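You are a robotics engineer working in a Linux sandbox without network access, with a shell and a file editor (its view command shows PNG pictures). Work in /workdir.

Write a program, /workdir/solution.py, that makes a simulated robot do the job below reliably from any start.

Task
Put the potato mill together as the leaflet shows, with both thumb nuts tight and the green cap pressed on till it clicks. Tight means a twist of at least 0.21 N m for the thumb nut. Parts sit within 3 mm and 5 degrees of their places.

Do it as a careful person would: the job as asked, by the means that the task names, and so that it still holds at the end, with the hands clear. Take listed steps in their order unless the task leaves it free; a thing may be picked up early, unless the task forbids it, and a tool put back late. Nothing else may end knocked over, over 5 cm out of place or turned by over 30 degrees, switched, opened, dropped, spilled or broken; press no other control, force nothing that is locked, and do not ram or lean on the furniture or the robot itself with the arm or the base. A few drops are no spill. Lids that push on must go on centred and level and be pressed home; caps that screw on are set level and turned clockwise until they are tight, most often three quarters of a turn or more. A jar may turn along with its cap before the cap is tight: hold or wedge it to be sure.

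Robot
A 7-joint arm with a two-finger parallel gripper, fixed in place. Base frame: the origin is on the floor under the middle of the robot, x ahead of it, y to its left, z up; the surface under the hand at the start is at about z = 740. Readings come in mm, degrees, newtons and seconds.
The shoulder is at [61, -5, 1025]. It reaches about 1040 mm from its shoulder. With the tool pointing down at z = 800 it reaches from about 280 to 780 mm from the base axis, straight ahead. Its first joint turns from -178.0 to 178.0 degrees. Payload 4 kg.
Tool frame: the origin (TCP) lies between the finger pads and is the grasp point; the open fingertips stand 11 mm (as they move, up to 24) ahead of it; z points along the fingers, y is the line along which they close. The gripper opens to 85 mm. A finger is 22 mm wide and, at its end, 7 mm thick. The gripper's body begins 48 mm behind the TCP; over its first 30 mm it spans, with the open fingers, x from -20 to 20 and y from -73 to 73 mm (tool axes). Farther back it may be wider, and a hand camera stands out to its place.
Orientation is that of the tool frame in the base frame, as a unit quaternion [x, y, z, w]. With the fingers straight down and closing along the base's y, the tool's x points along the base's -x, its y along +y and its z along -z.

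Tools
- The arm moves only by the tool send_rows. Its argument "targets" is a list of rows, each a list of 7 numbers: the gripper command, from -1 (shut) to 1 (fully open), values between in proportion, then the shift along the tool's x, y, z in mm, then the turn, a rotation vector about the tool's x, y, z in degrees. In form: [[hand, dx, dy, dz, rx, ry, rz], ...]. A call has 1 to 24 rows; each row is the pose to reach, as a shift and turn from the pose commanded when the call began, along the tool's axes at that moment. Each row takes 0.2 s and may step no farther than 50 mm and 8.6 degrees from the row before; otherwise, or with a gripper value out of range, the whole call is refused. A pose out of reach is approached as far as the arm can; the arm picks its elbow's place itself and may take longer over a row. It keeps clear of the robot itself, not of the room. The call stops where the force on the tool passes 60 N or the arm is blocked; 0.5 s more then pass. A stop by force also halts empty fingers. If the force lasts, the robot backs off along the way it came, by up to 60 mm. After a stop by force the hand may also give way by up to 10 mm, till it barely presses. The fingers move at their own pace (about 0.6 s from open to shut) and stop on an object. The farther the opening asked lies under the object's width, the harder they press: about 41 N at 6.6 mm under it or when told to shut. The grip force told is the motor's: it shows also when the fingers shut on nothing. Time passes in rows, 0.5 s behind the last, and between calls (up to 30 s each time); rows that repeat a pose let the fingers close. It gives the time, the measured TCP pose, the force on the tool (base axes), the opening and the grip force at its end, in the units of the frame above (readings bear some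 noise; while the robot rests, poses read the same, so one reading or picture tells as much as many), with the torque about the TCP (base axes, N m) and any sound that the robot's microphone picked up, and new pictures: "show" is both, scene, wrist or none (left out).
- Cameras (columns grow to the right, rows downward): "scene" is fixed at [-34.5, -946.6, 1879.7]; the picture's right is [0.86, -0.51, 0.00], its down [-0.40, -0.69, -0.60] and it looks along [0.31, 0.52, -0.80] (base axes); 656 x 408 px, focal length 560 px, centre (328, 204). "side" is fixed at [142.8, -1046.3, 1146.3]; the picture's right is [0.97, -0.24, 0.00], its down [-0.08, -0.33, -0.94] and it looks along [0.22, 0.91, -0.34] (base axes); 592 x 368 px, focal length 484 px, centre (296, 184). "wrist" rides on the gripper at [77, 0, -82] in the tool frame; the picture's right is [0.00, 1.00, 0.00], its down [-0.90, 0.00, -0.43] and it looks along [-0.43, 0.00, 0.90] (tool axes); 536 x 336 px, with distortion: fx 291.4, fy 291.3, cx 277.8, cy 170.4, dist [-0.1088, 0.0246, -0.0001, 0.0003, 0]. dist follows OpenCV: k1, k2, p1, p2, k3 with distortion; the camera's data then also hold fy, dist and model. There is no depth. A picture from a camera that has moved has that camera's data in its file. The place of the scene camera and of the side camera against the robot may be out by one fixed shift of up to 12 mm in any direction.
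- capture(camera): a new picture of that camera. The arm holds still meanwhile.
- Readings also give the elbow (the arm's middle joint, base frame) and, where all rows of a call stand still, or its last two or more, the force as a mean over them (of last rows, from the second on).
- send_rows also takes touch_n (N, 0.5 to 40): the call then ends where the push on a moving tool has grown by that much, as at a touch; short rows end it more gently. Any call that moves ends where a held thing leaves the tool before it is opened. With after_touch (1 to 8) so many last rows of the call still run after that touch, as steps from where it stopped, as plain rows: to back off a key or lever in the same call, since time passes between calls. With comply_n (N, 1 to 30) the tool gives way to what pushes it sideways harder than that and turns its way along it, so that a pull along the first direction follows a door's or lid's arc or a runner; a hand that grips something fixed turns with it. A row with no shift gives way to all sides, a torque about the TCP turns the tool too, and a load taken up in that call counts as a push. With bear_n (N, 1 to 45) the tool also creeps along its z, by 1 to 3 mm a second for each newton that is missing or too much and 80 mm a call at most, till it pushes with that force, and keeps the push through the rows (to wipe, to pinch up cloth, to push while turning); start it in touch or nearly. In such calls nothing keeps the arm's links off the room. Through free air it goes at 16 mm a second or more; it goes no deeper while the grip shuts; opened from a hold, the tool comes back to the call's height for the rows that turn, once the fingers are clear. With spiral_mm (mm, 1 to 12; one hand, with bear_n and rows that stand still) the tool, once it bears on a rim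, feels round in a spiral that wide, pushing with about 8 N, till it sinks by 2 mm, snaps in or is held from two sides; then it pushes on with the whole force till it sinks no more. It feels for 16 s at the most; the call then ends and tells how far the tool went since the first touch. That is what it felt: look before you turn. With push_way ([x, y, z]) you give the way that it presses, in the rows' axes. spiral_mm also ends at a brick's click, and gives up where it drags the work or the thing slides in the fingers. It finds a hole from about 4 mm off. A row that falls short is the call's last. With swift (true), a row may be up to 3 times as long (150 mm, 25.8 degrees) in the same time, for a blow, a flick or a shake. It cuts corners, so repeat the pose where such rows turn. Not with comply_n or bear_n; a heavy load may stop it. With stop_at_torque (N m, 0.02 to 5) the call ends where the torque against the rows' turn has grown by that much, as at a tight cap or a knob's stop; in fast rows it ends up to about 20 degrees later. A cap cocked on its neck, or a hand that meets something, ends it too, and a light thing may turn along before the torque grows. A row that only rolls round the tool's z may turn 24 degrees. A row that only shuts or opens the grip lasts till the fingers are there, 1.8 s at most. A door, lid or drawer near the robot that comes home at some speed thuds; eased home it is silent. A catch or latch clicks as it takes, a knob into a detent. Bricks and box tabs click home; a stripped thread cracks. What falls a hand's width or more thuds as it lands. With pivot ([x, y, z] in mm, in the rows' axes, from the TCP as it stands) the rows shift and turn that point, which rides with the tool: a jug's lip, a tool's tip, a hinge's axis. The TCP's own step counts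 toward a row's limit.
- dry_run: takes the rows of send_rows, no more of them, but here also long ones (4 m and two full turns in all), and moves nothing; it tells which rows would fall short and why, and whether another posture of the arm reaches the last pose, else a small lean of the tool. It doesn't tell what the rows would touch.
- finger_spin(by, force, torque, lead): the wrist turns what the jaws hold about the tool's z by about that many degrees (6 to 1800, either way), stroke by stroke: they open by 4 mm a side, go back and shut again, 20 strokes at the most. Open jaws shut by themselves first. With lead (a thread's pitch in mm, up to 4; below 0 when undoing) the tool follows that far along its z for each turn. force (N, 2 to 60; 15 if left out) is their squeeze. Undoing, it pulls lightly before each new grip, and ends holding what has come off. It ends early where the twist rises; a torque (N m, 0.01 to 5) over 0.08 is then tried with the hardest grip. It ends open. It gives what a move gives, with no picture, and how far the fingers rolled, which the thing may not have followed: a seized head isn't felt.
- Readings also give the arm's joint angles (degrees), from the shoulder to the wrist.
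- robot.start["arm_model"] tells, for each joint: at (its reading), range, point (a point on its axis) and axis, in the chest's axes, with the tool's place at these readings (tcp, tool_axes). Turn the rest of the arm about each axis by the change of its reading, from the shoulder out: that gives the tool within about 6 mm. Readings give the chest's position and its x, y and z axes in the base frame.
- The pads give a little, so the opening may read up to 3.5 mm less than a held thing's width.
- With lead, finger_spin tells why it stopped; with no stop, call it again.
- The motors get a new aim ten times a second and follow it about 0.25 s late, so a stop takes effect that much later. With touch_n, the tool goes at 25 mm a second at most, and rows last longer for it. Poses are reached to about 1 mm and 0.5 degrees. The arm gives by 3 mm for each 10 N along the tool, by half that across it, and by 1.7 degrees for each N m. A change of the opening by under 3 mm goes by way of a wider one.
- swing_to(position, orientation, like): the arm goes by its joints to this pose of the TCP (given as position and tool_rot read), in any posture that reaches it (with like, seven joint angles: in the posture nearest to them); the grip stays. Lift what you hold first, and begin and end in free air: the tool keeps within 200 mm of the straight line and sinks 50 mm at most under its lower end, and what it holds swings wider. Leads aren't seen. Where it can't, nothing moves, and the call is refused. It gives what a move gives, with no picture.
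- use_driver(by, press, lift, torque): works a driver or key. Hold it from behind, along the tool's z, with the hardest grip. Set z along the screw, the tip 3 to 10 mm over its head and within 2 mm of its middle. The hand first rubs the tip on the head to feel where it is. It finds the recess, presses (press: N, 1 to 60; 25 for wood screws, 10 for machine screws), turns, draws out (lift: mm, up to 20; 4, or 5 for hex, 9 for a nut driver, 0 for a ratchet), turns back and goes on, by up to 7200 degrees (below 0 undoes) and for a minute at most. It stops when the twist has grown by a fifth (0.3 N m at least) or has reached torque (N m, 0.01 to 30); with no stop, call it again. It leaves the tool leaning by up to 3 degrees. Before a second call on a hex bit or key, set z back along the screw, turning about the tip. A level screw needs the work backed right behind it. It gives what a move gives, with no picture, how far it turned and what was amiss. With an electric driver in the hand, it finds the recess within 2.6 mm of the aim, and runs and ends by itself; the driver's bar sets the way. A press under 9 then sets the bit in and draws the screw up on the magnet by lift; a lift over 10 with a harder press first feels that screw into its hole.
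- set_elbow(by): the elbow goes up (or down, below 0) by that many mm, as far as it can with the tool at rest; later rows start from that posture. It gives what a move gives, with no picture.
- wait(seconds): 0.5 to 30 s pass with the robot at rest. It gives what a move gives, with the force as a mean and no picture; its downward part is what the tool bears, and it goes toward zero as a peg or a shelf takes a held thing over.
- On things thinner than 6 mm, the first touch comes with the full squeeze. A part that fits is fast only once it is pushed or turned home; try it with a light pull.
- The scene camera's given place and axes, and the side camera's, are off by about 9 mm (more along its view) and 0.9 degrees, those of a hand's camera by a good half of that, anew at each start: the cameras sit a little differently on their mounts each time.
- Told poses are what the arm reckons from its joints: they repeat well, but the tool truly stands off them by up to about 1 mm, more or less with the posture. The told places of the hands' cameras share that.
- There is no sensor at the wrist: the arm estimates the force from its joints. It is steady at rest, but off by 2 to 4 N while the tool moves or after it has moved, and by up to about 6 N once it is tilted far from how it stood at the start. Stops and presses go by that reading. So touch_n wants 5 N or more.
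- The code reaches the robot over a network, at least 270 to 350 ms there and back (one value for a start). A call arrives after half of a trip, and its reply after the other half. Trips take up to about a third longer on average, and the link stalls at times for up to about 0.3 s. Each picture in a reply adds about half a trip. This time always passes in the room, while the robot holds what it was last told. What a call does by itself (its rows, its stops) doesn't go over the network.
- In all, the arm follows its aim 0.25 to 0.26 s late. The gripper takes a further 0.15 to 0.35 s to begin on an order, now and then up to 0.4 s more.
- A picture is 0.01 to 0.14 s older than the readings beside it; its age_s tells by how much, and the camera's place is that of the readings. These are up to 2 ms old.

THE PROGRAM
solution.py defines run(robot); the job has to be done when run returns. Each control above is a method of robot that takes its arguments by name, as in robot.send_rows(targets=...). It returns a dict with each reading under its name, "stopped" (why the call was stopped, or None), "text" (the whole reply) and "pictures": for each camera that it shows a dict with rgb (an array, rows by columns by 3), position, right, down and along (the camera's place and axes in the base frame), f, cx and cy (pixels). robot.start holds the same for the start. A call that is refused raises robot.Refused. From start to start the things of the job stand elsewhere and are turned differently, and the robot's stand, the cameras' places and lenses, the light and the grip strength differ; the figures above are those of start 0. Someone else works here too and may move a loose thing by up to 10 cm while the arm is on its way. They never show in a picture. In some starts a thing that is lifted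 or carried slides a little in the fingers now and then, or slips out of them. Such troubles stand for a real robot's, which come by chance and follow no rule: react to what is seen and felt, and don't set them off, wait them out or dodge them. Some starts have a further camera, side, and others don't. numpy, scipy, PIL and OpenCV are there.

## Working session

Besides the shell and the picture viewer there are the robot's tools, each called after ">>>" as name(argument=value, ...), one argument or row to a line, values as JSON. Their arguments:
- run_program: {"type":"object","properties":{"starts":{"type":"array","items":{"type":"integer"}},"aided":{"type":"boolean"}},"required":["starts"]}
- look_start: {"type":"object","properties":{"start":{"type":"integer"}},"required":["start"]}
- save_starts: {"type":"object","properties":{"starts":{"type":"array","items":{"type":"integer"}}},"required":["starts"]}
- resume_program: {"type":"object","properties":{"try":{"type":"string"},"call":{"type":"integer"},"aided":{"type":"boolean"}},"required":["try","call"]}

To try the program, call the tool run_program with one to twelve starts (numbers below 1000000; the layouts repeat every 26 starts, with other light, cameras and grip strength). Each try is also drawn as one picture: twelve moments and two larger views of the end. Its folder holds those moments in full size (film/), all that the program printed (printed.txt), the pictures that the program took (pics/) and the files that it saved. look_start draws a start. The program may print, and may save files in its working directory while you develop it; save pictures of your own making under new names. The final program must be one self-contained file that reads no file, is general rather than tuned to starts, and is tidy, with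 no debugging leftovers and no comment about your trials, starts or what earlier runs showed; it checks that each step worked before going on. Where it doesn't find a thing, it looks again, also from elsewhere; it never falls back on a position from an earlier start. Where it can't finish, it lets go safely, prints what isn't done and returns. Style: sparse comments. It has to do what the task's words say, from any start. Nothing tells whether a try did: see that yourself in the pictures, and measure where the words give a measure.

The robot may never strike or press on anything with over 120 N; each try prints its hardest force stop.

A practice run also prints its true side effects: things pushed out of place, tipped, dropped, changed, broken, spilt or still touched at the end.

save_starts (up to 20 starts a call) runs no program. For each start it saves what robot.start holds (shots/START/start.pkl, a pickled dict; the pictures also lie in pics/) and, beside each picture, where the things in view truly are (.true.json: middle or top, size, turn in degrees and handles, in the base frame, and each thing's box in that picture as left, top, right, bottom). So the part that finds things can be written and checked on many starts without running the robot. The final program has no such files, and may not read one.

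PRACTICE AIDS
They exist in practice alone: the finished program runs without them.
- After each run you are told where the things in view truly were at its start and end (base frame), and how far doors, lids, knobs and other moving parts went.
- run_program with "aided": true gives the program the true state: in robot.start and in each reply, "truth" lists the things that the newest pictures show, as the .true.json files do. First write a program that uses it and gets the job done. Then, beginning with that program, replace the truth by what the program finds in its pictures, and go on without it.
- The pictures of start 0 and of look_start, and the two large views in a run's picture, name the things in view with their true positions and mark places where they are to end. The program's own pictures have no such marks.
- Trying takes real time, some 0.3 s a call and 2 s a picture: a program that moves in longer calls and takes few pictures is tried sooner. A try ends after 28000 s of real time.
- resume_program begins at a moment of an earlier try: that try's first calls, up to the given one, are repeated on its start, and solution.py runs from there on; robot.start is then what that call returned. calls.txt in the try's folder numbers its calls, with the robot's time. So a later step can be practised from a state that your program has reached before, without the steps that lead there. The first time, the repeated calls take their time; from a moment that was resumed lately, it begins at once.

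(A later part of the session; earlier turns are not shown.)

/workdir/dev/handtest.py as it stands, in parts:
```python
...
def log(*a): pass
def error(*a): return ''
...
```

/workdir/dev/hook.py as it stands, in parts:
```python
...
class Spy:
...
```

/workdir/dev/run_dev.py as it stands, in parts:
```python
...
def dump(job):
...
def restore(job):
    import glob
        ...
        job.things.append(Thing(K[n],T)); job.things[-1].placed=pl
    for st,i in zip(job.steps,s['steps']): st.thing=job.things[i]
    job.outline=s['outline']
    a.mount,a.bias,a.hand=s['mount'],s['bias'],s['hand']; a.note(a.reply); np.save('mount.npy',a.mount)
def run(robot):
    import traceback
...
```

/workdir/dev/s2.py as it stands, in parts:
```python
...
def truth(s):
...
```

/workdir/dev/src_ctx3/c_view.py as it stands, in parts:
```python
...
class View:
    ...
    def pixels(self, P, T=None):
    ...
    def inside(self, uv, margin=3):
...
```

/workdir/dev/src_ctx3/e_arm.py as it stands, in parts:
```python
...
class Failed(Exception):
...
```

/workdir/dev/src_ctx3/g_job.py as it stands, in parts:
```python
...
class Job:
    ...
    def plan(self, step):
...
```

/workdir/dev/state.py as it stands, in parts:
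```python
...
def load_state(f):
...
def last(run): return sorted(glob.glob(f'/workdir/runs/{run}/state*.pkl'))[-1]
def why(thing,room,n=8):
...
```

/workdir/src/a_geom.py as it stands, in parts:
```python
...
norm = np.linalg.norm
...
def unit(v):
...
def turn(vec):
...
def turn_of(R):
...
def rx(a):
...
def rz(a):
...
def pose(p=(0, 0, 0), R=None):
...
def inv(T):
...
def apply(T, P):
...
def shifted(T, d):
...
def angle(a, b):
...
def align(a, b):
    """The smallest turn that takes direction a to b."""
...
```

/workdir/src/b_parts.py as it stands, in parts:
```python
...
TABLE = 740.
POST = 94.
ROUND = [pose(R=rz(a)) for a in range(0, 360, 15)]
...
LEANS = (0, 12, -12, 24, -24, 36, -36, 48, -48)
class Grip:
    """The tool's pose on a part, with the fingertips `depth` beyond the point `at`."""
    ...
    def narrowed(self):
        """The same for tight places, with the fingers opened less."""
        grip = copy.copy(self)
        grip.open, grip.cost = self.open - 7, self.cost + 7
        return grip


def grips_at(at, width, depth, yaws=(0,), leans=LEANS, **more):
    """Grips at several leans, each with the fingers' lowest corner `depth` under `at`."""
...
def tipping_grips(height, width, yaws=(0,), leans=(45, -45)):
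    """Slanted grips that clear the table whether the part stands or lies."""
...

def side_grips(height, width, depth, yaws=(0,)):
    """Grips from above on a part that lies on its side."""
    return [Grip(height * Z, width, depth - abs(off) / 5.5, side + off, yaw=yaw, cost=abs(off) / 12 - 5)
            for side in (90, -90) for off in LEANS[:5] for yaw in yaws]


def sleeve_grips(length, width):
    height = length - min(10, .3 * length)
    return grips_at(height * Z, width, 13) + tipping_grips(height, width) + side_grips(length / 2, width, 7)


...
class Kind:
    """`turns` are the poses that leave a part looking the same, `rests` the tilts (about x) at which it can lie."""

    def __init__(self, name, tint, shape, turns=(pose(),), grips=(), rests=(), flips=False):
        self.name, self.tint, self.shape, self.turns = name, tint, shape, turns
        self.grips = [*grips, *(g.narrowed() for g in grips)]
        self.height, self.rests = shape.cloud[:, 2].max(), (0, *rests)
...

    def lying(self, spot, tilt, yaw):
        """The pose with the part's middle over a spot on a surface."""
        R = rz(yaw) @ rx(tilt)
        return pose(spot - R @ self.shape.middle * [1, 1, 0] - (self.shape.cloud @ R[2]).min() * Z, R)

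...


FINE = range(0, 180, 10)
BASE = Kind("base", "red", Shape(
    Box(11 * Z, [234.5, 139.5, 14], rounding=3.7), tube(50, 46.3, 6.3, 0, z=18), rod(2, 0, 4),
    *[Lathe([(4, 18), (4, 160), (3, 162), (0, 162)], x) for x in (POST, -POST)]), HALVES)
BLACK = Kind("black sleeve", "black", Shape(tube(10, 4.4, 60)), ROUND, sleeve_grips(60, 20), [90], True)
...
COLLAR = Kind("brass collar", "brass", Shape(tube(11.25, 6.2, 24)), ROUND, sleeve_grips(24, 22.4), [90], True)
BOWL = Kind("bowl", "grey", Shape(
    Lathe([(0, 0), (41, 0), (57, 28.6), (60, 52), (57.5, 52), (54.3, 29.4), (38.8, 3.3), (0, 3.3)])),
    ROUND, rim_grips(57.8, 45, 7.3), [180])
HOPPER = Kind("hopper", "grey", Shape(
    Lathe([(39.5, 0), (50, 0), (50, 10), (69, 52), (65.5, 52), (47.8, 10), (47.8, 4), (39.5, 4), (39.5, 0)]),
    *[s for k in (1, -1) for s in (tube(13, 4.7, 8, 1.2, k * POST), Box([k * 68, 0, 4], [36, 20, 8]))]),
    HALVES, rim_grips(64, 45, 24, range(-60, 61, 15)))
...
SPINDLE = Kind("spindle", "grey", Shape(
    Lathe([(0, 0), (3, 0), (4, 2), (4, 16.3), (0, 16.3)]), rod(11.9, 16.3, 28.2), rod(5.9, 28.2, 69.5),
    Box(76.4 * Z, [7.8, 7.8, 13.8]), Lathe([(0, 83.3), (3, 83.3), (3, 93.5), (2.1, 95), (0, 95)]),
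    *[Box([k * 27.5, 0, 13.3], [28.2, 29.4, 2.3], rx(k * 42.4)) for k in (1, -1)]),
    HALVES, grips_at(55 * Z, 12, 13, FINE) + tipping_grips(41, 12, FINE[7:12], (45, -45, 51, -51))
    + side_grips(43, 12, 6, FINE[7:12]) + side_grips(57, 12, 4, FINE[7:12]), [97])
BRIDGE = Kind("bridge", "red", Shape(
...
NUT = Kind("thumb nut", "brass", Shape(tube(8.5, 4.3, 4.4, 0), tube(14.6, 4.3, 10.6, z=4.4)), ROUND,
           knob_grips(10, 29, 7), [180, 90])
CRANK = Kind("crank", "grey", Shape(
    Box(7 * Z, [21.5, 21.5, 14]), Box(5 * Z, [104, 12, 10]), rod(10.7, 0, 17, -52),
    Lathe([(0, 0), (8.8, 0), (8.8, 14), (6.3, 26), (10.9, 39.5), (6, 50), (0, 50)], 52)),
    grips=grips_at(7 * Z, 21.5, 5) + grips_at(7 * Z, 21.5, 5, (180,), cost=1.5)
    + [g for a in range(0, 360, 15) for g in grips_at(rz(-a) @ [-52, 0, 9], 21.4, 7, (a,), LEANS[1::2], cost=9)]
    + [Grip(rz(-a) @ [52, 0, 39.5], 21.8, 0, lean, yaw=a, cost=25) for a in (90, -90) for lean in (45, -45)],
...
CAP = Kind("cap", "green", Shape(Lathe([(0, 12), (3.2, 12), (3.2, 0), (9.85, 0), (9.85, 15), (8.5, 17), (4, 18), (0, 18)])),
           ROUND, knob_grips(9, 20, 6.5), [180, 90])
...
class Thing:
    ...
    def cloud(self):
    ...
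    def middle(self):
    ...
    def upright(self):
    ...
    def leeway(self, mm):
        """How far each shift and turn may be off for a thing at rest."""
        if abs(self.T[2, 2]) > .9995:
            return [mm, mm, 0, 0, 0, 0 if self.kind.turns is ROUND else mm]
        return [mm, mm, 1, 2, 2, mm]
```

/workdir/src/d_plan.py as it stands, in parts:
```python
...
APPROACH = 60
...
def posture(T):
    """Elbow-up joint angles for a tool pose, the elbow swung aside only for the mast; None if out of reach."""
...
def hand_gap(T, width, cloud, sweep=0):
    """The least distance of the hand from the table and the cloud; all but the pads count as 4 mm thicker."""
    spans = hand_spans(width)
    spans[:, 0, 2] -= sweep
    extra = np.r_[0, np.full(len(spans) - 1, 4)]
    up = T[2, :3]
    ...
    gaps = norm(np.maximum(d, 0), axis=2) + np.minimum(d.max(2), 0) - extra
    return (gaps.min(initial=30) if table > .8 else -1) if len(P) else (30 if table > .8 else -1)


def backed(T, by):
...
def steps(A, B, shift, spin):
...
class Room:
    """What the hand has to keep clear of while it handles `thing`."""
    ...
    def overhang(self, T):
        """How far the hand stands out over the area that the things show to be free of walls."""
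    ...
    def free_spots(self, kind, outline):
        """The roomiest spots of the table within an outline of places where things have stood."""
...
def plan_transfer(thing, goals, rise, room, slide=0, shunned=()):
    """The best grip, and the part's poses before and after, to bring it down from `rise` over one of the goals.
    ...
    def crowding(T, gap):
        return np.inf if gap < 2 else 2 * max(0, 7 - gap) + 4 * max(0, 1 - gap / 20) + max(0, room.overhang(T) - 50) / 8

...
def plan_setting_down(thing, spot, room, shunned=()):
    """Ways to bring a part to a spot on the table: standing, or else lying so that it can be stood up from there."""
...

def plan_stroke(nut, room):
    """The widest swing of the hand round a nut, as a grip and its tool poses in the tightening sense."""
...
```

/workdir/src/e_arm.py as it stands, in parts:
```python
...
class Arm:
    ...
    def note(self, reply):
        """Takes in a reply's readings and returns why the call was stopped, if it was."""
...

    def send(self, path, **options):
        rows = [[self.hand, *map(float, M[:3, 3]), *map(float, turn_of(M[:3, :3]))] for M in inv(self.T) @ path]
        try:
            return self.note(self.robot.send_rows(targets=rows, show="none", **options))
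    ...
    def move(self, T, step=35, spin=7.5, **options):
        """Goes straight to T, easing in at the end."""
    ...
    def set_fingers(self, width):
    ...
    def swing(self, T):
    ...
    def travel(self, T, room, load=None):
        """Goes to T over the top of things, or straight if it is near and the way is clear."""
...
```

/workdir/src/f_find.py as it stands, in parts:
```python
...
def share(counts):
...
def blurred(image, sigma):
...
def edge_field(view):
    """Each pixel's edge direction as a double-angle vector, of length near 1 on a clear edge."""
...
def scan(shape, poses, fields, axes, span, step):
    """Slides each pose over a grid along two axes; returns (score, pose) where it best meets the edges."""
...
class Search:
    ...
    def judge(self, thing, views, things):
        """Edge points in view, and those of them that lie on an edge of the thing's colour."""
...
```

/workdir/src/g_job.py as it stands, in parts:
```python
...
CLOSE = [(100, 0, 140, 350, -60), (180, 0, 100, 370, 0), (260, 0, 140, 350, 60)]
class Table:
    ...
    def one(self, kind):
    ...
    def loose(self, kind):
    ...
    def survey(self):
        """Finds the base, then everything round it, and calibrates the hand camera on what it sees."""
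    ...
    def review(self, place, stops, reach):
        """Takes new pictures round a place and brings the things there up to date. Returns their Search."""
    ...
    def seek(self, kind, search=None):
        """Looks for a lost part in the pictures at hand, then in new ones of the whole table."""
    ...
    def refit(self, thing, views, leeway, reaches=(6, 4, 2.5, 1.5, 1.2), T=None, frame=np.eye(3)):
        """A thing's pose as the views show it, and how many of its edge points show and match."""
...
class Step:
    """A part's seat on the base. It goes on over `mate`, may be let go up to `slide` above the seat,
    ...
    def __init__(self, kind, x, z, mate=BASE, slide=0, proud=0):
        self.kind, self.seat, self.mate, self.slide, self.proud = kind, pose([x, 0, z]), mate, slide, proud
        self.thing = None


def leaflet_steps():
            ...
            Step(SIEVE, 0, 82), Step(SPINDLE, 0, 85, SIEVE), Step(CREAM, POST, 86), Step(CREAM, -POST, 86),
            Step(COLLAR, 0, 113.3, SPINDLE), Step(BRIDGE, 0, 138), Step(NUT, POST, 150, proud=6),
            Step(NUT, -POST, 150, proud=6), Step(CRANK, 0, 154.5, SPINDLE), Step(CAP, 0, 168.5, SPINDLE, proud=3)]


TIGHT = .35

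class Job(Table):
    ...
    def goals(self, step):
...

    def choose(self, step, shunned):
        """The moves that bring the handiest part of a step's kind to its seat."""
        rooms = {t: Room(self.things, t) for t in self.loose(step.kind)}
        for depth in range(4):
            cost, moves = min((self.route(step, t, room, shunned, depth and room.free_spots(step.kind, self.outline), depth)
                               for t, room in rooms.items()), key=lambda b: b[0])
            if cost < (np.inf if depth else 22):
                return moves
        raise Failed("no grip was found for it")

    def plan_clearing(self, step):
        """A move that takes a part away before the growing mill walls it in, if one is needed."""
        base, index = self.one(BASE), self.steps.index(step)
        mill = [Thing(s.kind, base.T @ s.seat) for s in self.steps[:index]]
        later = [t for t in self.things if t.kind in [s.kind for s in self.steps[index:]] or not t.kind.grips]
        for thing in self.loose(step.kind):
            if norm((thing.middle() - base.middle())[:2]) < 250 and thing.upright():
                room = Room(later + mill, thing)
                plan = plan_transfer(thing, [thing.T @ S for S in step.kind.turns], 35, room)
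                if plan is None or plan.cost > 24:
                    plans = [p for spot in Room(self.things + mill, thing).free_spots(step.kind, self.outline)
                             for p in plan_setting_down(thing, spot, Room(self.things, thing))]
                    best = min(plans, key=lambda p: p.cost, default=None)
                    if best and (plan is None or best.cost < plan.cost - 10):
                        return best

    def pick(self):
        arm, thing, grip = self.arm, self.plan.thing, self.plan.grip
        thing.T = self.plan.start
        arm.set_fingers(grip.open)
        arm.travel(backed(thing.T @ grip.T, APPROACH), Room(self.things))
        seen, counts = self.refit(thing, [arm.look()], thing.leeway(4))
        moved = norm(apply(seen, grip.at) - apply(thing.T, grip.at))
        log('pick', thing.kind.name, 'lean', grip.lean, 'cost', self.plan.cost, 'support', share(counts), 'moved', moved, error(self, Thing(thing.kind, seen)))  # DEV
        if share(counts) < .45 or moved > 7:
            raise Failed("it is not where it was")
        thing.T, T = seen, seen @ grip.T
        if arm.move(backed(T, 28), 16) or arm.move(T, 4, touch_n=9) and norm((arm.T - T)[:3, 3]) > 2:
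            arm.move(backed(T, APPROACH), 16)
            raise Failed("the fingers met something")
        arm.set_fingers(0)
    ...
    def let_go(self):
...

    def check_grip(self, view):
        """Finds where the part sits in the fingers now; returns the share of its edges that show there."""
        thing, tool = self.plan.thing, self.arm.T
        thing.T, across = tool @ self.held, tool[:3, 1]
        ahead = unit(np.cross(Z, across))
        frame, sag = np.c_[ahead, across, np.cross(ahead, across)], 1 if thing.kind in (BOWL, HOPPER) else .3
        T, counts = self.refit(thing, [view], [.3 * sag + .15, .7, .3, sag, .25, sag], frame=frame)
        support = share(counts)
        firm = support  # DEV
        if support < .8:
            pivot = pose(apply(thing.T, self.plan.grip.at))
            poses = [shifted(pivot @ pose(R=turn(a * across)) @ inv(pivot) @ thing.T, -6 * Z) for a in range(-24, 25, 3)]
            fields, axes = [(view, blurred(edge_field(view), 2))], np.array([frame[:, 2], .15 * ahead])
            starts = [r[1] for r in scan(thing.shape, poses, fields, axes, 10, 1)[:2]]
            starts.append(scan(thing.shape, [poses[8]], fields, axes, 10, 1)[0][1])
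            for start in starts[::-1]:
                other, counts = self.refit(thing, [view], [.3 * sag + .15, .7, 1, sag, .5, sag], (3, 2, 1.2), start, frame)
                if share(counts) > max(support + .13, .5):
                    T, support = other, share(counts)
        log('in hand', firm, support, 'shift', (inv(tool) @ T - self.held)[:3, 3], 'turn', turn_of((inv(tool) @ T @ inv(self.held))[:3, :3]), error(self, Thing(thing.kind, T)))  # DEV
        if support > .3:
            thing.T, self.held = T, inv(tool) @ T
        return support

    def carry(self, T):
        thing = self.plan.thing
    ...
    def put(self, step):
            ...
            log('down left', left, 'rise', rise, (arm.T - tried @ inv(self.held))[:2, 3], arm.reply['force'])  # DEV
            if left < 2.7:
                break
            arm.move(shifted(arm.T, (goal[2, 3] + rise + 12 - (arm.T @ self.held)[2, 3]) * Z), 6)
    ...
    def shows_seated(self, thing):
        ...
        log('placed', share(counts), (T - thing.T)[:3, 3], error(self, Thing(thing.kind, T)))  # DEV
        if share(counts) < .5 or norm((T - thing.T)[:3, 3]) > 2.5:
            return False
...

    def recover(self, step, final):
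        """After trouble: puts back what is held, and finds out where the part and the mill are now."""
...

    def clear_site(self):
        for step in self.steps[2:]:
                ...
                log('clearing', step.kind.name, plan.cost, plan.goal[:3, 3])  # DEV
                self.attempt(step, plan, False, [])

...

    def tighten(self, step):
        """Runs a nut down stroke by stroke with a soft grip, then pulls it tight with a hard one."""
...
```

```bash
cd /workdir && python - <<'EOF'
p='src/g_job.py'; s=open(p).read()
a=s.index('    def check_grip(self, view):'); b=s.index('    def carry(self, T):')
s=s[:a]+'''    def check_grip(self, view):
        """Finds where the part sits in the fingers now; returns the share of its edges that show there."""
        thing, tool = self.plan.thing, self.arm.T
        thing.T, across = tool @ self.held, tool[:3, 1]
        ahead = unit(np.cross(Z, across))
        down, sag = np.cross(across, ahead) * -1, 1 if thing.kind in (BOWL, HOPPER) else .3
        down *= -np.sign(down[2])
        frame, leeway = np.c_[ahead, across, down], [.3 * sag + .15, .7, .4, sag, .25, sag]
        fits = [self.refit(thing, [view], leeway, frame=frame)]
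        if share(fits[0][1]) < .85:
            pivot = pose(apply(thing.T, self.plan.grip.at))
            swung = [pivot @ pose(6 * down, turn(a * across)) @ inv(pivot) @ thing.T for a in range(-24, 25, 3)]
            ranked = scan(thing.shape, swung, [(view, blurred(edge_field(view), 2))], np.array([down, .15 * ahead]), 10, 1)
            starts = [shifted(thing.T, d * down) for d in range(2, 15, 2)] + [r[1] for r in ranked[:2]]
            fits += [self.refit(thing, [view], leeway, (3, 2, 1.2), start, frame) for start in starts]
        T, counts = max(fits, key=lambda f: share(f[1]) + .08 * (f is fits[0])
                        - .02 * abs(turn_of(f[0][:3, :3] @ thing.T[:3, :3].T) @ across))
        log('in hand', share(fits[0][1]), share(counts), 'shift', (inv(tool) @ T - self.held)[:3, 3], 'turn', turn_of((inv(tool) @ T @ inv(self.held))[:3, :3]), error(self, Thing(thing.kind, T)))  # DEV
        if share(counts) > .3:
            thing.T, self.held = T, inv(tool) @ T
        return share(counts)

'''+s[b:]
s=s.replace('''        ahead = unit(np.cross(Z, across))
        down, sag = np.cross(across, ahead) * -1, 1 if thing.kind in (BOWL, HOPPER) else .3
        down *= -np.sign(down[2])
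''','''        ahead = unit(np.cross(Z, across))
        down, sag = np.cross(ahead, across), 1 if thing.kind in (BOWL, HOPPER) else .3
''')
open(p,'w').write(s)
EOF
python -c "
import numpy as np; Z=np.array([0,0,1.]); a=np.array([0,1.,0]); h=np.cross(Z,a); print(np.cross(h,a))"
export OMP_NUM_THREADS=1 OPENBLAS_NUM_THREADS=1; time python dev/handtest.py 012_start13 012_start16 012_start18 012_start23 012_start12 012_start20
```

```text
[ 0.  0. -1.]
012_start13 247 brass collar 4 0.79 [0.7 0.8 2.6] 0.4
012_start16 76 bowl 4 0.54 [-1.3  1.3 -2.7] 0.7
012_start18 82 black sleeve 4 0.78 [ 0.1  0.2 -3.1] 0.1
012_start18 105 bowl 4 0.65 [0.1 0.7 2.5] 0.8
012_start18 247 brass collar 9 0.42 [-1.   0.1  9.1] 0.1
012_start23 36 cap 9 0.54 [ 0.2 -0.2 -2.7] 0.0
012_start23 212 spindle 4 0.62 [0.4 0.6 3.6] 0.8
012_start23 280 cream sleeve 4 0.66 [0.3 1.6 3.8] 0.1
012_start23 280 cream sleeve 9 0.67 [-1.   1.2 -3.8] 0.1
bowl 5 | min s 0.50 mean [0.56 0.47 0.41 0.49] | min s 0.49 mean [0.57 1.05 1.46 0.55] | min s 0.51 mean [0.56 0.73 1.33 0.54]
hopper 4 | min s 0.75 mean [0.77 1.1  0.41 1.38] | min s 0.62 mean [0.69 0.44 1.07 1.16] | min s 0.60 mean [0.7  0.81 0.95 1.16]
sieve disc 4 | min s 0.77 mean [0.78 0.43 0.44 0.1 ] | min s 0.76 mean [0.78 0.46 0.67 0.09] | min s 0.72 mean [0.78 0.4  0.48 0.09]
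spindle 4 | min s 0.63 mean [0.75 0.37 0.53 0.33] | min s 0.62 mean [0.71 0.73 2.07 0.44] | min s 0.60 mean [0.74 0.52 0.81 0.43]
brass collar 3 | min s 0.79 mean [0.84 0.89 1.02 0.16] | min s 0.79 mean [0.85 0.96 1.1  0.23] | min s 0.42 mean [0.7  0.96 3.47 0.14]
black sleeve 10 | min s 0.60 mean [0.71 0.45 0.27 0.18] | min s 0.61 mean [0.7  0.4  1.06 0.19] | min s 0.59 mean [0.7  0.61 0.7  0.18]
cream sleeve 9 | min s 0.46 mean [0.81 0.78 0.31 0.18] | min s 0.60 mean [0.82 0.79 0.97 0.24] | min s 0.54 mean [0.8  0.84 0.98 0.19]
bridge 3 | min s 0.86 mean [0.87 0.67 0.14 0.24] | min s 0.85 mean [0.86 0.8  0.09 0.19] | min s 0.85 mean [0.86 0.72 0.19 0.2 ]
thumb nut 5 | min s 0.76 mean [0.83 0.77 0.37 0.1 ] | min s 0.75 mean [0.82 0.9  0.25 0.09] | min s 0.62 mean [0.81 1.01 0.28 0.09]
cap 1 | min s 0.67 mean [0.67 1.06 0.85 0.13] | min s 0.65 mean [0.65 0.72 0.66 0.11] | min s 0.54 mean [0.54 0.28 2.74 0.04]
real	0m32.664s
user	0m31.110s
sys	0m0.553s
```

```bash
cd /workdir && cat > /tmp/t.py <<'EOF'
import sys; sys.path.insert(0,'/workdir/dev')
from lib import *
def rests(k,com):
    H=ConvexHull(k.shape.cloud); out=[]
    for eq,simp in zip(H.equations,H.simplices):
        n=eq[:3]; h=-(n@com+eq[3]); p=com+h*n
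        if (H.equations[:,:3]@p+H.equations[:,3]).max()<1e-4 and not any(angle(n,o[0])<3 for o in out): out.append((n,h))
    for n,h in out: print(k.name,'up in part frame',(-n).round(3),'h',round(h,1),'tilt',round(angle(-n,Z),1))
rests(SPINDLE,np.array([0,0,32.])); rests(CRANK,np.array([5,0,12.]))
EOF
python /tmp/t.py; python - <<'EOF'
import sys; sys.path.insert(0,'/workdir/dev')
from s2 import truth
for s in (2,10,28,36,0,1,3): print(s,[t for t in truth(s) if 'spindle' in t['name']])
EOF
```

```text
spindle up in part frame [ 0.025  0.991 -0.135] h 11.3 tilt 97.8
spindle up in part frame [-0.084  0.987 -0.135] h 11.2 tilt 97.7
spindle up in part frame [-0.025 -0.991 -0.135] h 11.3 tilt 97.8
spindle up in part frame [ 0.047 -0.081  0.996] h 32.1 tilt 5.4
spindle up in part frame [ 0.084 -0.987 -0.135] h 11.2 tilt 97.7
spindle up in part frame [-0.047  0.081  0.996] h 32.1 tilt 5.4
spindle up in part frame [-0.  0. -1.] h 63.0 tilt 180.0
spindle up in part frame [0. 0. 1.] h 32.0 tilt 0.0
crank up in part frame [0.001 1.    0.   ] h 10.8 tilt 90.0
crank up in part frame [ 0.29  -0.071 -0.954] h 24.4 tilt 162.6
crank up in part frame [ 0.285 -0.137 -0.949] h 24.4 tilt 161.6
crank up in part frame [ 0.285  0.137 -0.949] h 24.4 tilt 161.6
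crank up in part frame [ 0.29   0.071 -0.954] h 24.4 tilt 162.6
crank up in part frame [ 0.279  0.247 -0.928] h 24.4 tilt 158.2
crank up in part frame [ 0.279 -0.247 -0.928] h 24.4 tilt 158.2
crank up in part frame [ 0.001 -1.    -0.   ] h 10.8 tilt 90.0
crank up in part frame [0. 0. 1.] h 12.0 tilt 0.0
crank up in part frame [-0.999  0.     0.054] h 56.0 tilt 86.9
crank up in part frame [-0.9    0.    -0.435] h 63.8 tilt 115.8
2 [{'name': 'paddle spindle', 'centre': [400.0, 556.0, 753.0], 'size': [84.0, 24.0, 95.0], 'yaw': 177.0, 'tilt': 102, 'foot_top_z': [725.0, 780.0], 'box': [218, 156, 253, 187]}]
10 [{'name': 'paddle spindle', 'centre': [319.0, 423.0, 749.0], 'size': [84.0, 24.0, 95.0], 'yaw': -71.0, 'tilt': 97, 'foot_top_z': [728.0, 769.0], 'box': [321, 226, 373, 267]}]
28 [{'name': 'paddle spindle', 'centre': [400.0, 556.0, 753.0], 'size': [84.0, 24.0, 95.0], 'yaw': 177.0, 'tilt': 102, 'foot_top_z': [725.0, 780.0], 'box': [388, 207, 433, 245]}]
36 [{'name': 'paddle spindle', 'centre': [319.0, 423.0, 749.0], 'size': [84.0, 24.0, 95.0], 'yaw': -71.0, 'tilt': 97, 'foot_top_z': [728.0, 769.0], 'box': [352, 214, 394, 258]}]
0 [{'name': 'paddle spindle', 'centre': [222.0, -105.0, 788.0], 'size': [84.0, 24.0, 95.0], 'yaw': 73.0, 'tilt': 0, 'foot_top_z': [740.0, 835.0], 'box': [250, 185, 264, 222]}]
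1 [{'name': 'paddle spindle', 'centre': [147.0, 306.0, 799.0], 'size': [84.0, 24.0, 95.0], 'yaw': -82.0, 'tilt': 0, 'foot_top_z': [752.0, 847.0], 'box': [245, 170, 291, 221]}]
3 [{'name': 'paddle spindle', 'centre': [80.0, 583.0, 788.0], 'size': [84.0, 24.0, 95.0], 'yaw': -95.0, 'tilt': 0, 'foot_top_z': [740.0, 835.0], 'box': [283, 105, 316, 139]}]
```

```bash
cd /workdir && python - <<'EOF'
def sub(p,*pairs):
    s=open(p).read()
    for a,b in pairs:
        assert a in s,(p,a)
        s=s.replace(a,b)
    open(p,'w').write(s)
sub('src/b_parts.py',
('''        """The same for tight places, with the fingers opened less."""
        grip = copy.copy(self)
        grip.open, grip.cost = self.open - 7, self.cost + 7
''','''        """The same for tight places, with the fingers opened less and not as deep."""
        grip = copy.copy(self)
        grip.T, grip.open, grip.cost = self.T @ pose(-1.5 * Z), self.open - 7, self.cost + 7
'''),
('''def side_grips(height, width, depth, yaws=(0,)):
    """Grips from above on a part that lies on its side."""
    return [Grip(height * Z, width, depth - abs(off) / 5.5, side + off, yaw=yaw, cost=abs(off) / 12 - 5)
            for side in (90, -90) for off in LEANS[:5] for yaw in yaws]
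''','''def side_grips(height, width, depth, yaws=(0,), leans=LEANS[:5], cost=0):
    """Grips from above on a part that lies on its side."""
    return [Grip(height * Z, width, depth - abs(off) / 5.5, side + off, yaw=yaw, cost=cost + abs(off) / 12 - 5)
            for side in (90, -90) for off in leans for yaw in yaws]
'''),
('''    return grips_at(height * Z, width, 13) + tipping_grips(height, width) + side_grips(length / 2, width, 7)
''','''    return (grips_at(height * Z, width, 13) + tipping_grips(height, width) + side_grips(length / 2, width, 7)
            + side_grips(length - 1, width, 7, leans=LEANS[:7], cost=9))
'''),
('''    """`turns` are the poses that leave a part looking the same, `rests` the tilts (about x) at which it can lie."""

    def __init__(self, name, tint, shape, turns=(pose(),), grips=(), rests=(), flips=False):
        self.name, self.tint, self.shape, self.turns = name, tint, shape, turns
''','''    """`turns` are the poses that leave a part looking the same, `rests` the tilts (about x) at which it can lie."""

    def __init__(self, name, tint, shape, turns=(pose(),), grips=(), rests=(), flips=False, roll=0):
        self.name, self.tint, self.shape, self.turns, self.roll = name, tint, shape, turns, roll
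'''),
("R = rz(yaw) @ rx(tilt)\n","R = rz(yaw) @ rx(tilt) @ rz(self.roll * (tilt != 0))\n"),
("side_grips(57, 12, 4, FINE[7:12]), [97])","side_grips(57, 12, 4, FINE[7:12]), [97.8], roll=-2)"),
('''        if abs(self.T[2, 2]) > .9995:
            return [mm, mm, 0, 0, 0, 0 if self.kind.turns is ROUND else mm]
        return [mm, mm, 1, 2, 2, mm]''','''        return [mm, mm, 0, 0, 0, 0 if self.kind.turns is ROUND and abs(self.T[2, 2]) > .99 else mm]'''),
)
sub('src/d_plan.py',
('''all but the pads count as 4 mm thicker."""''','''all but the fingers counts as 4 mm thicker."""'''),
("extra = np.r_[0, np.full(len(spans) - 1, 4)]","extra = np.r_[0, 1, np.full(len(spans) - 2, 4)]"),
("return (gaps.min(initial=30) if table > .8 else -1) if len(P) else (30 if table > .8 else -1)","return gaps.min(initial=30) if table > .8 else -9"),
("return np.inf if gap < 2 else 2 * max(0, 7 - gap) + 4 * max(0, 1 - gap / 20) + max(0, room.overhang(T) - 50) / 8",
 "return np.inf if gap < .4 else np.interp(gap, [0, 2, 7, 20], [24, 14, 3, 0]) + max(0, room.overhang(T) - 50) / 8"),
)
EOF
cat > /tmp/t.py <<'EOF'
import sys; sys.path.insert(0,'/workdir/dev')
from state import *
print(SPINDLE.lying(np.zeros(3),97.8,0)[2].round(3))
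def plan(job,kind):
    step=next(s for s in job.steps if s.kind is kind and not s.thing); t0=time.time()
    for s in job.steps[:job.steps.index(step)]:
        if not s.thing: t=job.loose(s.kind)[0]; t.T=job.goals(s)[0]; t.placed=True; s.thing=t
    try: print(kind.name,[(round(m.grip.lean),m.grip.open,round(m.cost)) for m in job.choose(step,[])],round(time.time()-t0))
    except Failed as e: print(kind.name,e,round(time.time()-t0)); t=job.loose(kind)[0]; why(t,Room(job.things,t),4)
for s in (2,10): plan(load_state(f'dev/lay{s}.pkl'),SPINDLE)
job=load_state(last('012_start12')); t=job.loose(BLACK)[0]; t.T=BLACK.lying(np.array([604.4,-122,758]),90,115); plan(job,BLACK)
job=load_state(last('012_start20')); plan(job,BLACK)
job=load_state(last('012_start23')); t=job.loose(COLLAR)[0]; t.T=pose([314,444,740]); plan(job,COLLAR)
EOF
export OMP_NUM_THREADS=1 OPENBLAS_NUM_THREADS=1; python /tmp/t.py
```

```text
[-0.035  0.99  -0.136 15.66 ]
spindle [(102, 26, 16), (-51, 19, 32)] 4
spindle [(-114, 19, 23), (-51, 26, 15), (0, 26, 0)] 62
black sleeve [(-45, 27, 43)] 9
black sleeve [(-54, 34, 28)] 1
brass collar [(-24, 29.4, 25)] 5
```

```bash
cd /workdir && cat > dev/sub.py <<'EOF'
def sub(p,*pairs):
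    s=open(p).read()
    for a,b in pairs:
        assert s.count(a)==1,(p,s.count(a),a)
        s=s.replace(a,b)
    open(p,'w').write(s)
def swap(p,start,end,new):
    s=open(p).read(); a=s.index(start); b=s.index(end,a) if end else len(s); open(p,'w').write(s[:a]+new+s[b:])
EOF
python - <<'EOF'
import sys; sys.path.insert(0,'dev')
from sub import *
sub('src/b_parts.py',("side_grips(length - 1, width, 7,","side_grips(length - 8, width, 7,"))
sub('src/e_arm.py',
('''    def send(self, path, **options):
        rows = [[self.hand, *map(float, M[:3, 3]), *map(float, turn_of(M[:3, :3]))] for M in inv(self.T) @ path]
''','''    def send(self, path, origin=None, **options):
        """Sends poses as rows. `origin` is the pose last commanded, where that is known."""
        moves = inv(self.T if origin is None else origin) @ path
        rows = [[self.hand, *map(float, M[:3, 3]), *map(float, turn_of(M[:3, :3]))] for M in moves]
'''))
G='src/g_job.py'
swap(G,'    def choose(self, step, shunned):','    def pick(self):','''    def choose(self, step, shunned):
        """The moves that bring the handiest part of a step's kind to its seat; none if there is no way."""
        rooms = {t: Room(self.things, t) for t in self.loose(step.kind)}
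        for depth in range(4):
            routes = [self.route(step, t, room, shunned, depth and room.free_spots(step.kind, self.outline), depth)
                      for t, room in rooms.items()]
            cost, moves = min(routes, key=lambda b: b[0])
            if cost < (np.inf if depth else 22):
                return moves
        return []

    def plan_aside(self, thing, planned=()):
        """The best move that takes a part to a free spot, clear also of the planned things."""
        spots = Room([*self.things, *planned], thing).free_spots(thing.kind, self.outline)
        plans = [p for spot in spots for p in plan_setting_down(thing, spot, Room(self.things, thing))]
        return min(plans, key=lambda p: p.cost, default=None)

    def plan_clearing(self, step):
        """A move that takes a part away before the growing mill walls it in, if one is needed."""
        base, index = self.one(BASE), self.steps.index(step)
        mill = [Thing(s.kind, base.T @ s.seat) for s in self.steps[:index]]
        later = [t for t in self.things if t.kind in [s.kind for s in self.steps[index:]] or not t.kind.grips]
        for thing in self.loose(step.kind):
            if norm((thing.middle() - base.middle())[:2]) < 250 and thing.upright():
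                cost = hemmed(thing, later + mill)
                plan = cost > 24 and self.plan_aside(thing, mill)
                if plan and plan.cost < cost - 10:
                    return plan

    def plan_freeing(self, kind, shunned):
        """A move that takes away a neighbour, if all parts of a kind are hemmed in and that helps."""
        cost, thing = min(((hemmed(t, self.things, shunned), t) for t in self.loose(kind)), key=lambda c: c[0])
        others = [t for t in self.things if t.kind.grips and not t.placed and t is not thing]
        for other in sorted(others, key=lambda t: norm(t.cloud() - thing.middle(), axis=1).min())[:3 * (cost > 32)]:
            if hemmed(thing, [t for t in self.things if t is not other]) < min(cost - 15, 45):
                plan = self.plan_aside(other)
                if plan and plan.cost < cost - 15:
                    return plan

''')
sub('src/d_plan.py',('''def plan_stroke(nut, room):''','''def hemmed(thing, things, shunned=()):
    """What it costs just to take a part up and put it back."""
    plan = plan_transfer(thing, [thing.T @ S for S in thing.kind.turns], 35, Room(things, thing), 0, shunned)
    return plan.cost if plan else np.inf


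def plan_stroke(nut, room):'''))
sub(G,("            if left < 2.7:\n","            if left < np.clip((rise - step.proud) / 2.5, 2.7, 6):\n"),
("if share(counts) < .5 or norm((T - thing.T)[:3, 3]) > 2.5:","if share(counts) < .42 or norm((T - thing.T)[:3, 3]) > 2.5:"),
('''Step(NUT, POST, 150, proud=6),
            Step(NUT, -POST, 150, proud=6)''','''Step(NUT, POST, 150, proud=6.7),
            Step(NUT, -POST, 150, proud=6.7)'''))
swap(G,'    def recover(self, step, final):','    def clear_site(self):','''    def recover(self, step):
        """After trouble: puts back what is held, and finds out where the part and the mill are now.

        `step` is given if the part was on its way to its seat, where it may have ended up after all.
        """
        arm, thing = self.arm, self.plan.thing
        spot = thing.middle() if self.held is None else arm.T[:3, 3]
        if arm.loaded:
            try:
                self.lay(self.plan.start)
                self.review(spot, CLOSE, 260)
                return
            except Failed:
                if arm.loaded:
                    raise
                spot = arm.T[:3, 3]
        if arm.T[2, 3] < TABLE + 200:
            arm.move(shifted(arm.T, 40 * Z), 12)
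        self.things = [t for t in self.things if t is not thing]
        search = self.review(spot, CLOSE, 260)
        if step and self.held is not None:
            goal = min(self.goals(step), key=lambda G: norm(G - self.plan.goal))
            thing.T = seat = shifted(goal, step.proud * (step.kind is NUT) * Z)
            views = [v for v in search.views if v.inside(v.pixels(thing.middle()))]
            if views:
                thing.T = self.refit(thing, views, [1, 1, 1, 0, 0, 3 * (step.kind.turns is not ROUND)], (2.5, 1.5, 1.2))[0]
                log('seated?', (thing.T - seat)[:3, 3], share(search.judge(thing, views, self.things)))  # DEV
                if share(search.judge(thing, views, self.things)) > .6 and norm((thing.T - seat)[:3, 3]) < 3:
                    thing.placed, step.thing = True, thing
                    self.things.append(thing)
                    return
        self.seek(thing.kind, search)

    def mount(self, step):
        shunned = []
        for _ in range(12):
            if not self.loose(step.kind):
                self.seek(step.kind)
            if not self.loose(step.kind):
                raise Failed("it was not found")
            freeing = self.plan_freeing(step.kind, shunned)
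            moves = [freeing] if freeing else self.choose(step, shunned)
            if not moves:
                raise Failed("no grip was found for it")
            log('plan', [(m.thing.kind.name, round(m.grip.lean), round(m.cost)) for m in moves], moves[0].release)  # DEV
            self.attempt(moves[0], shunned, step if len(moves) == 1 and not freeing else None)
            if step.thing:
                return
        raise Failed("it would not go into its place")

    def attempt(self, plan, shunned, step=None):
        """Carries out a move, to the step's seat if one is given and else to the table."""
        self.plan, self.held = plan, None
        try:
            self.pick()
            if step:
                self.put(step)
            else:
                self.lay(plan.goal)
        except Failed as why:
            print(f"{plan.thing.kind.name}: {why}")
            log('TROUBLE', why)  # DEV
            if self.held is None or self.arm.loaded:
                shunned.append(plan.start @ plan.grip.T)
            self.recover(step)

''')
sub(G,("self.attempt(step, plan, False, [])","self.attempt(plan, [])"))
swap(G,'    def tighten(self, step):',None,'''    def spin(self, T):
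        """Turns a nut from straight above for a while; returns whether it has got tight."""
        arm = self.arm
        arm.move(pose(T[:3, 3], align(arm.T[:3, 2], T[:3, 2]) @ arm.T[:3, :3]), 3, touch_n=10)
        arm.note(arm.robot.finger_spin(by=1800, force=15, torque=TIGHT, lead=PITCH))
        return "torque asked" in arm.reply["text"]

    def wind(self, grip, path, degrees):
        """Turns a nut with the hand leaning, in soft strokes and then a slow, hard one; returns whether it is tight."""
        arm = self.arm
        arm.move(path[0], 3, touch_n=10)
        for _ in range(int(degrees / (8 * len(path) - 8))):
            arm.set_fingers(grip.width - 3)
            stopped = arm.send(path[1:], path[0])
            arm.set_fingers(grip.open)
            if stopped or arm.send(path[-2::-1], path[-1]):
                arm.send(path[min(range(len(path)), key=lambda i: norm((path[i] - arm.T)[:3, :3]))::-1])
        arm.set_fingers(0)
        stopped = arm.move(path[3], spin=1.2, stop_at_torque=TIGHT)
        arm.set_fingers(grip.open)
        return "torque" in (stopped or "")

    def tighten(self, step):
        arm, nut = self.arm, step.thing
        nut.T = self.goals(step)[0]
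        grip, path = plan_stroke(nut, Room(self.things, nut))
        log('stroke', grip.lean, len(path), posture(path[0]), posture(path[-1]))  # DEV
        for attempt in range(3):
            arm.set_fingers(grip.open)
            arm.travel(backed(path[0], 45), Room(self.things))
            if arm.move(shifted(path[0], 4 * Z), 5, touch_n=10):
                raise Failed("the fingers met something")
            tight = any(self.wind(grip, path, 250 if attempt or i else 2000) if grip.lean
                        else self.spin(shifted(path[0], 3 * Z)) for i in range(7))
            extra(self, path)  # DEV
            arm.set_fingers(grip.open)
            arm.move(backed(arm.T, APPROACH), 12)
            if tight and self.shows_seated(nut):
                return
        raise Failed("it is not tight on the bridge")

    def perform(self, step):
        log('=====', step.kind.name, self.arm.robot.n, dump(self))  # DEV
        self.arm.heard = ""
        self.mount(step)
        if step.kind is NUT:
            self.tighten(step)
        if step.kind is CAP:
            self.click(step.thing)
        step.done = True

    def withdraw(self):
        """Sets down what is still held, and takes the hand up and away."""
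        arm = self.arm
        if arm.loaded:
            try:
                self.lay(self.plan.start)
            except Failed:
                if arm.loaded:
                    arm.move(shifted(arm.T, (TABLE - arm.T[2, 3]) * Z), 5, touch_n=8)
                    self.let_go()
        elif arm.width > 1 and arm.hand < 0:
            arm.set_fingers(arm.width + 10)
        arm.move(shifted(arm.T, max(0, TABLE + 310 - arm.T[2, 3]) * Z), 20)


def run(robot):
    job = Job(robot)
    try:
        job.survey()
        job.clear_site()
        for step in job.steps:
            job.perform(step)
        print("The mill is put together: both nuts are tight and the cap has clicked.")
    except (Failed, robot.Refused) as why:
        left = [step.kind.name for step in job.steps if not step.done]
        print(f"Stopped at the {left[0]}: {why}. Not done: {', '.join(left)}.")
    try:
        job.withdraw()
    except Failed as why:
        print(f"The hand could not be taken clear: {why}")
''')
sub(G,("        self.thing = None\n","        self.thing, self.done = None, False\n"),("TIGHT = .35","TIGHT, PITCH = .4, 1.25"))
EOF
cat >> dev/lib.py <<'EOF'
def extra(*a): pass
EOF
python - <<'EOF'
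import sys; sys.path.insert(0,'/workdir/dev')
from sub import *
swap('/workdir/dev/run_dev.py','def run(robot):',None,'''START=int(os.getcwd().split('start')[-1].split('_')[0])
def extra(job,path):
    if START in STRIP and job.steps[11].thing:
        for tq in (.55,.7,.9,1.2,1.6):
            o=job.arm.robot.finger_spin(by=90,force=15,torque=tq,lead=1.25); job.arm.note(o); log('STRIP',tq,o['wrist_torque'],[l for l in o['text'].split('\\n') if l.startswith(('heard','fingers r','stopped'))])
def stress(job):
    a=job.arm; swing=a.swing; done=set(); rng=np.random.default_rng(START)
    def dropping(T):
        step=next(s for s in job.steps if not s.done)
        if a.loaded and step not in done and step.kind.name in DROP[START]:
            done.add(step); path=steps(a.T,T,40,7.5)[:22]; k=int(rng.integers(0,max(1,len(path)*2//3))); w=min(1,(a.width+12)/42.5-1)
            rows=[[w if k<=i<k+2 else -1,*map(float,M[:3,3]),*map(float,turn_of(M[:3,:3]))] for i,M in enumerate(inv(a.T)@path)]
            log('DROP',step.kind.name,k,len(path)); a.loaded=False; a.note(a.robot.send_rows(targets=rows,show='none')); a.set_fingers(0); raise Failed('it slipped out of the fingers')
        swing(T)
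    a.swing=dropping
def run(robot):
    import traceback
    robot=Spy(robot); job=Job(robot)
    if START in DROP: stress(job)
    try:
        if robot.start['time_s']>1: restore(job)
        else: job.survey(); job.clear_site()
        for step in job.steps[:LAST]:
            if not step.done:
                if START in DROP and step.kind is NUT: job.tighten=lambda step: setattr(step.thing,'T',shifted(step.thing.T,.5*Z))
                job.perform(step)
        log('DONE'); print('done')
    except Failed as e: log('FAILED',e,robot.n,dump(job)); print('failed',e)
    except Exception: log('CRASH',traceback.format_exc()); print('crash')
    job.withdraw()
    log('real',time.time()-robot.t0,'cpu',time.process_time(),'sim',job.arm.reply['time_s'])
LAST=99
STRIP=(14,)
DROP={4:('cream sleeve','thumb nut','cap','crank'),7:('thumb nut','cap','crank','brass collar'),8:('spindle','sieve disc','thumb nut','cap'),15:('bowl','hopper','bridge','spindle')}
''')
sub('/workdir/dev/run_dev.py',("st.thing=job.things[i]","st.thing=job.things[i]; st.done=True"))
EOF
sed -i 's/    try: print(kind.name,\[/    try: f=job.plan_freeing(kind,[]); print("free",f and (f.thing.kind.name,round(f.cost))); print(kind.name,[/' /tmp/t.py
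export OMP_NUM_THREADS=1 OPENBLAS_NUM_THREADS=1; python /tmp/t.py; ./build.sh dev/hook.py dev/world.py dev/run_dev.py
```

```text
[-0.035  0.99  -0.136 15.66 ]
free None
spindle [(102, 26, 16), (-51, 19, 32)] 4
free None
spindle [(-114, 19, 23), (-51, 26, 15), (0, 26, 0)] 63
free None
black sleeve [(54, 34, 35)] 12
free None
black sleeve [(-54, 34, 29)] 2
free ('crank', 5)
brass collar [(-24, 29.4, 25)] 6
1681 solution.py
```

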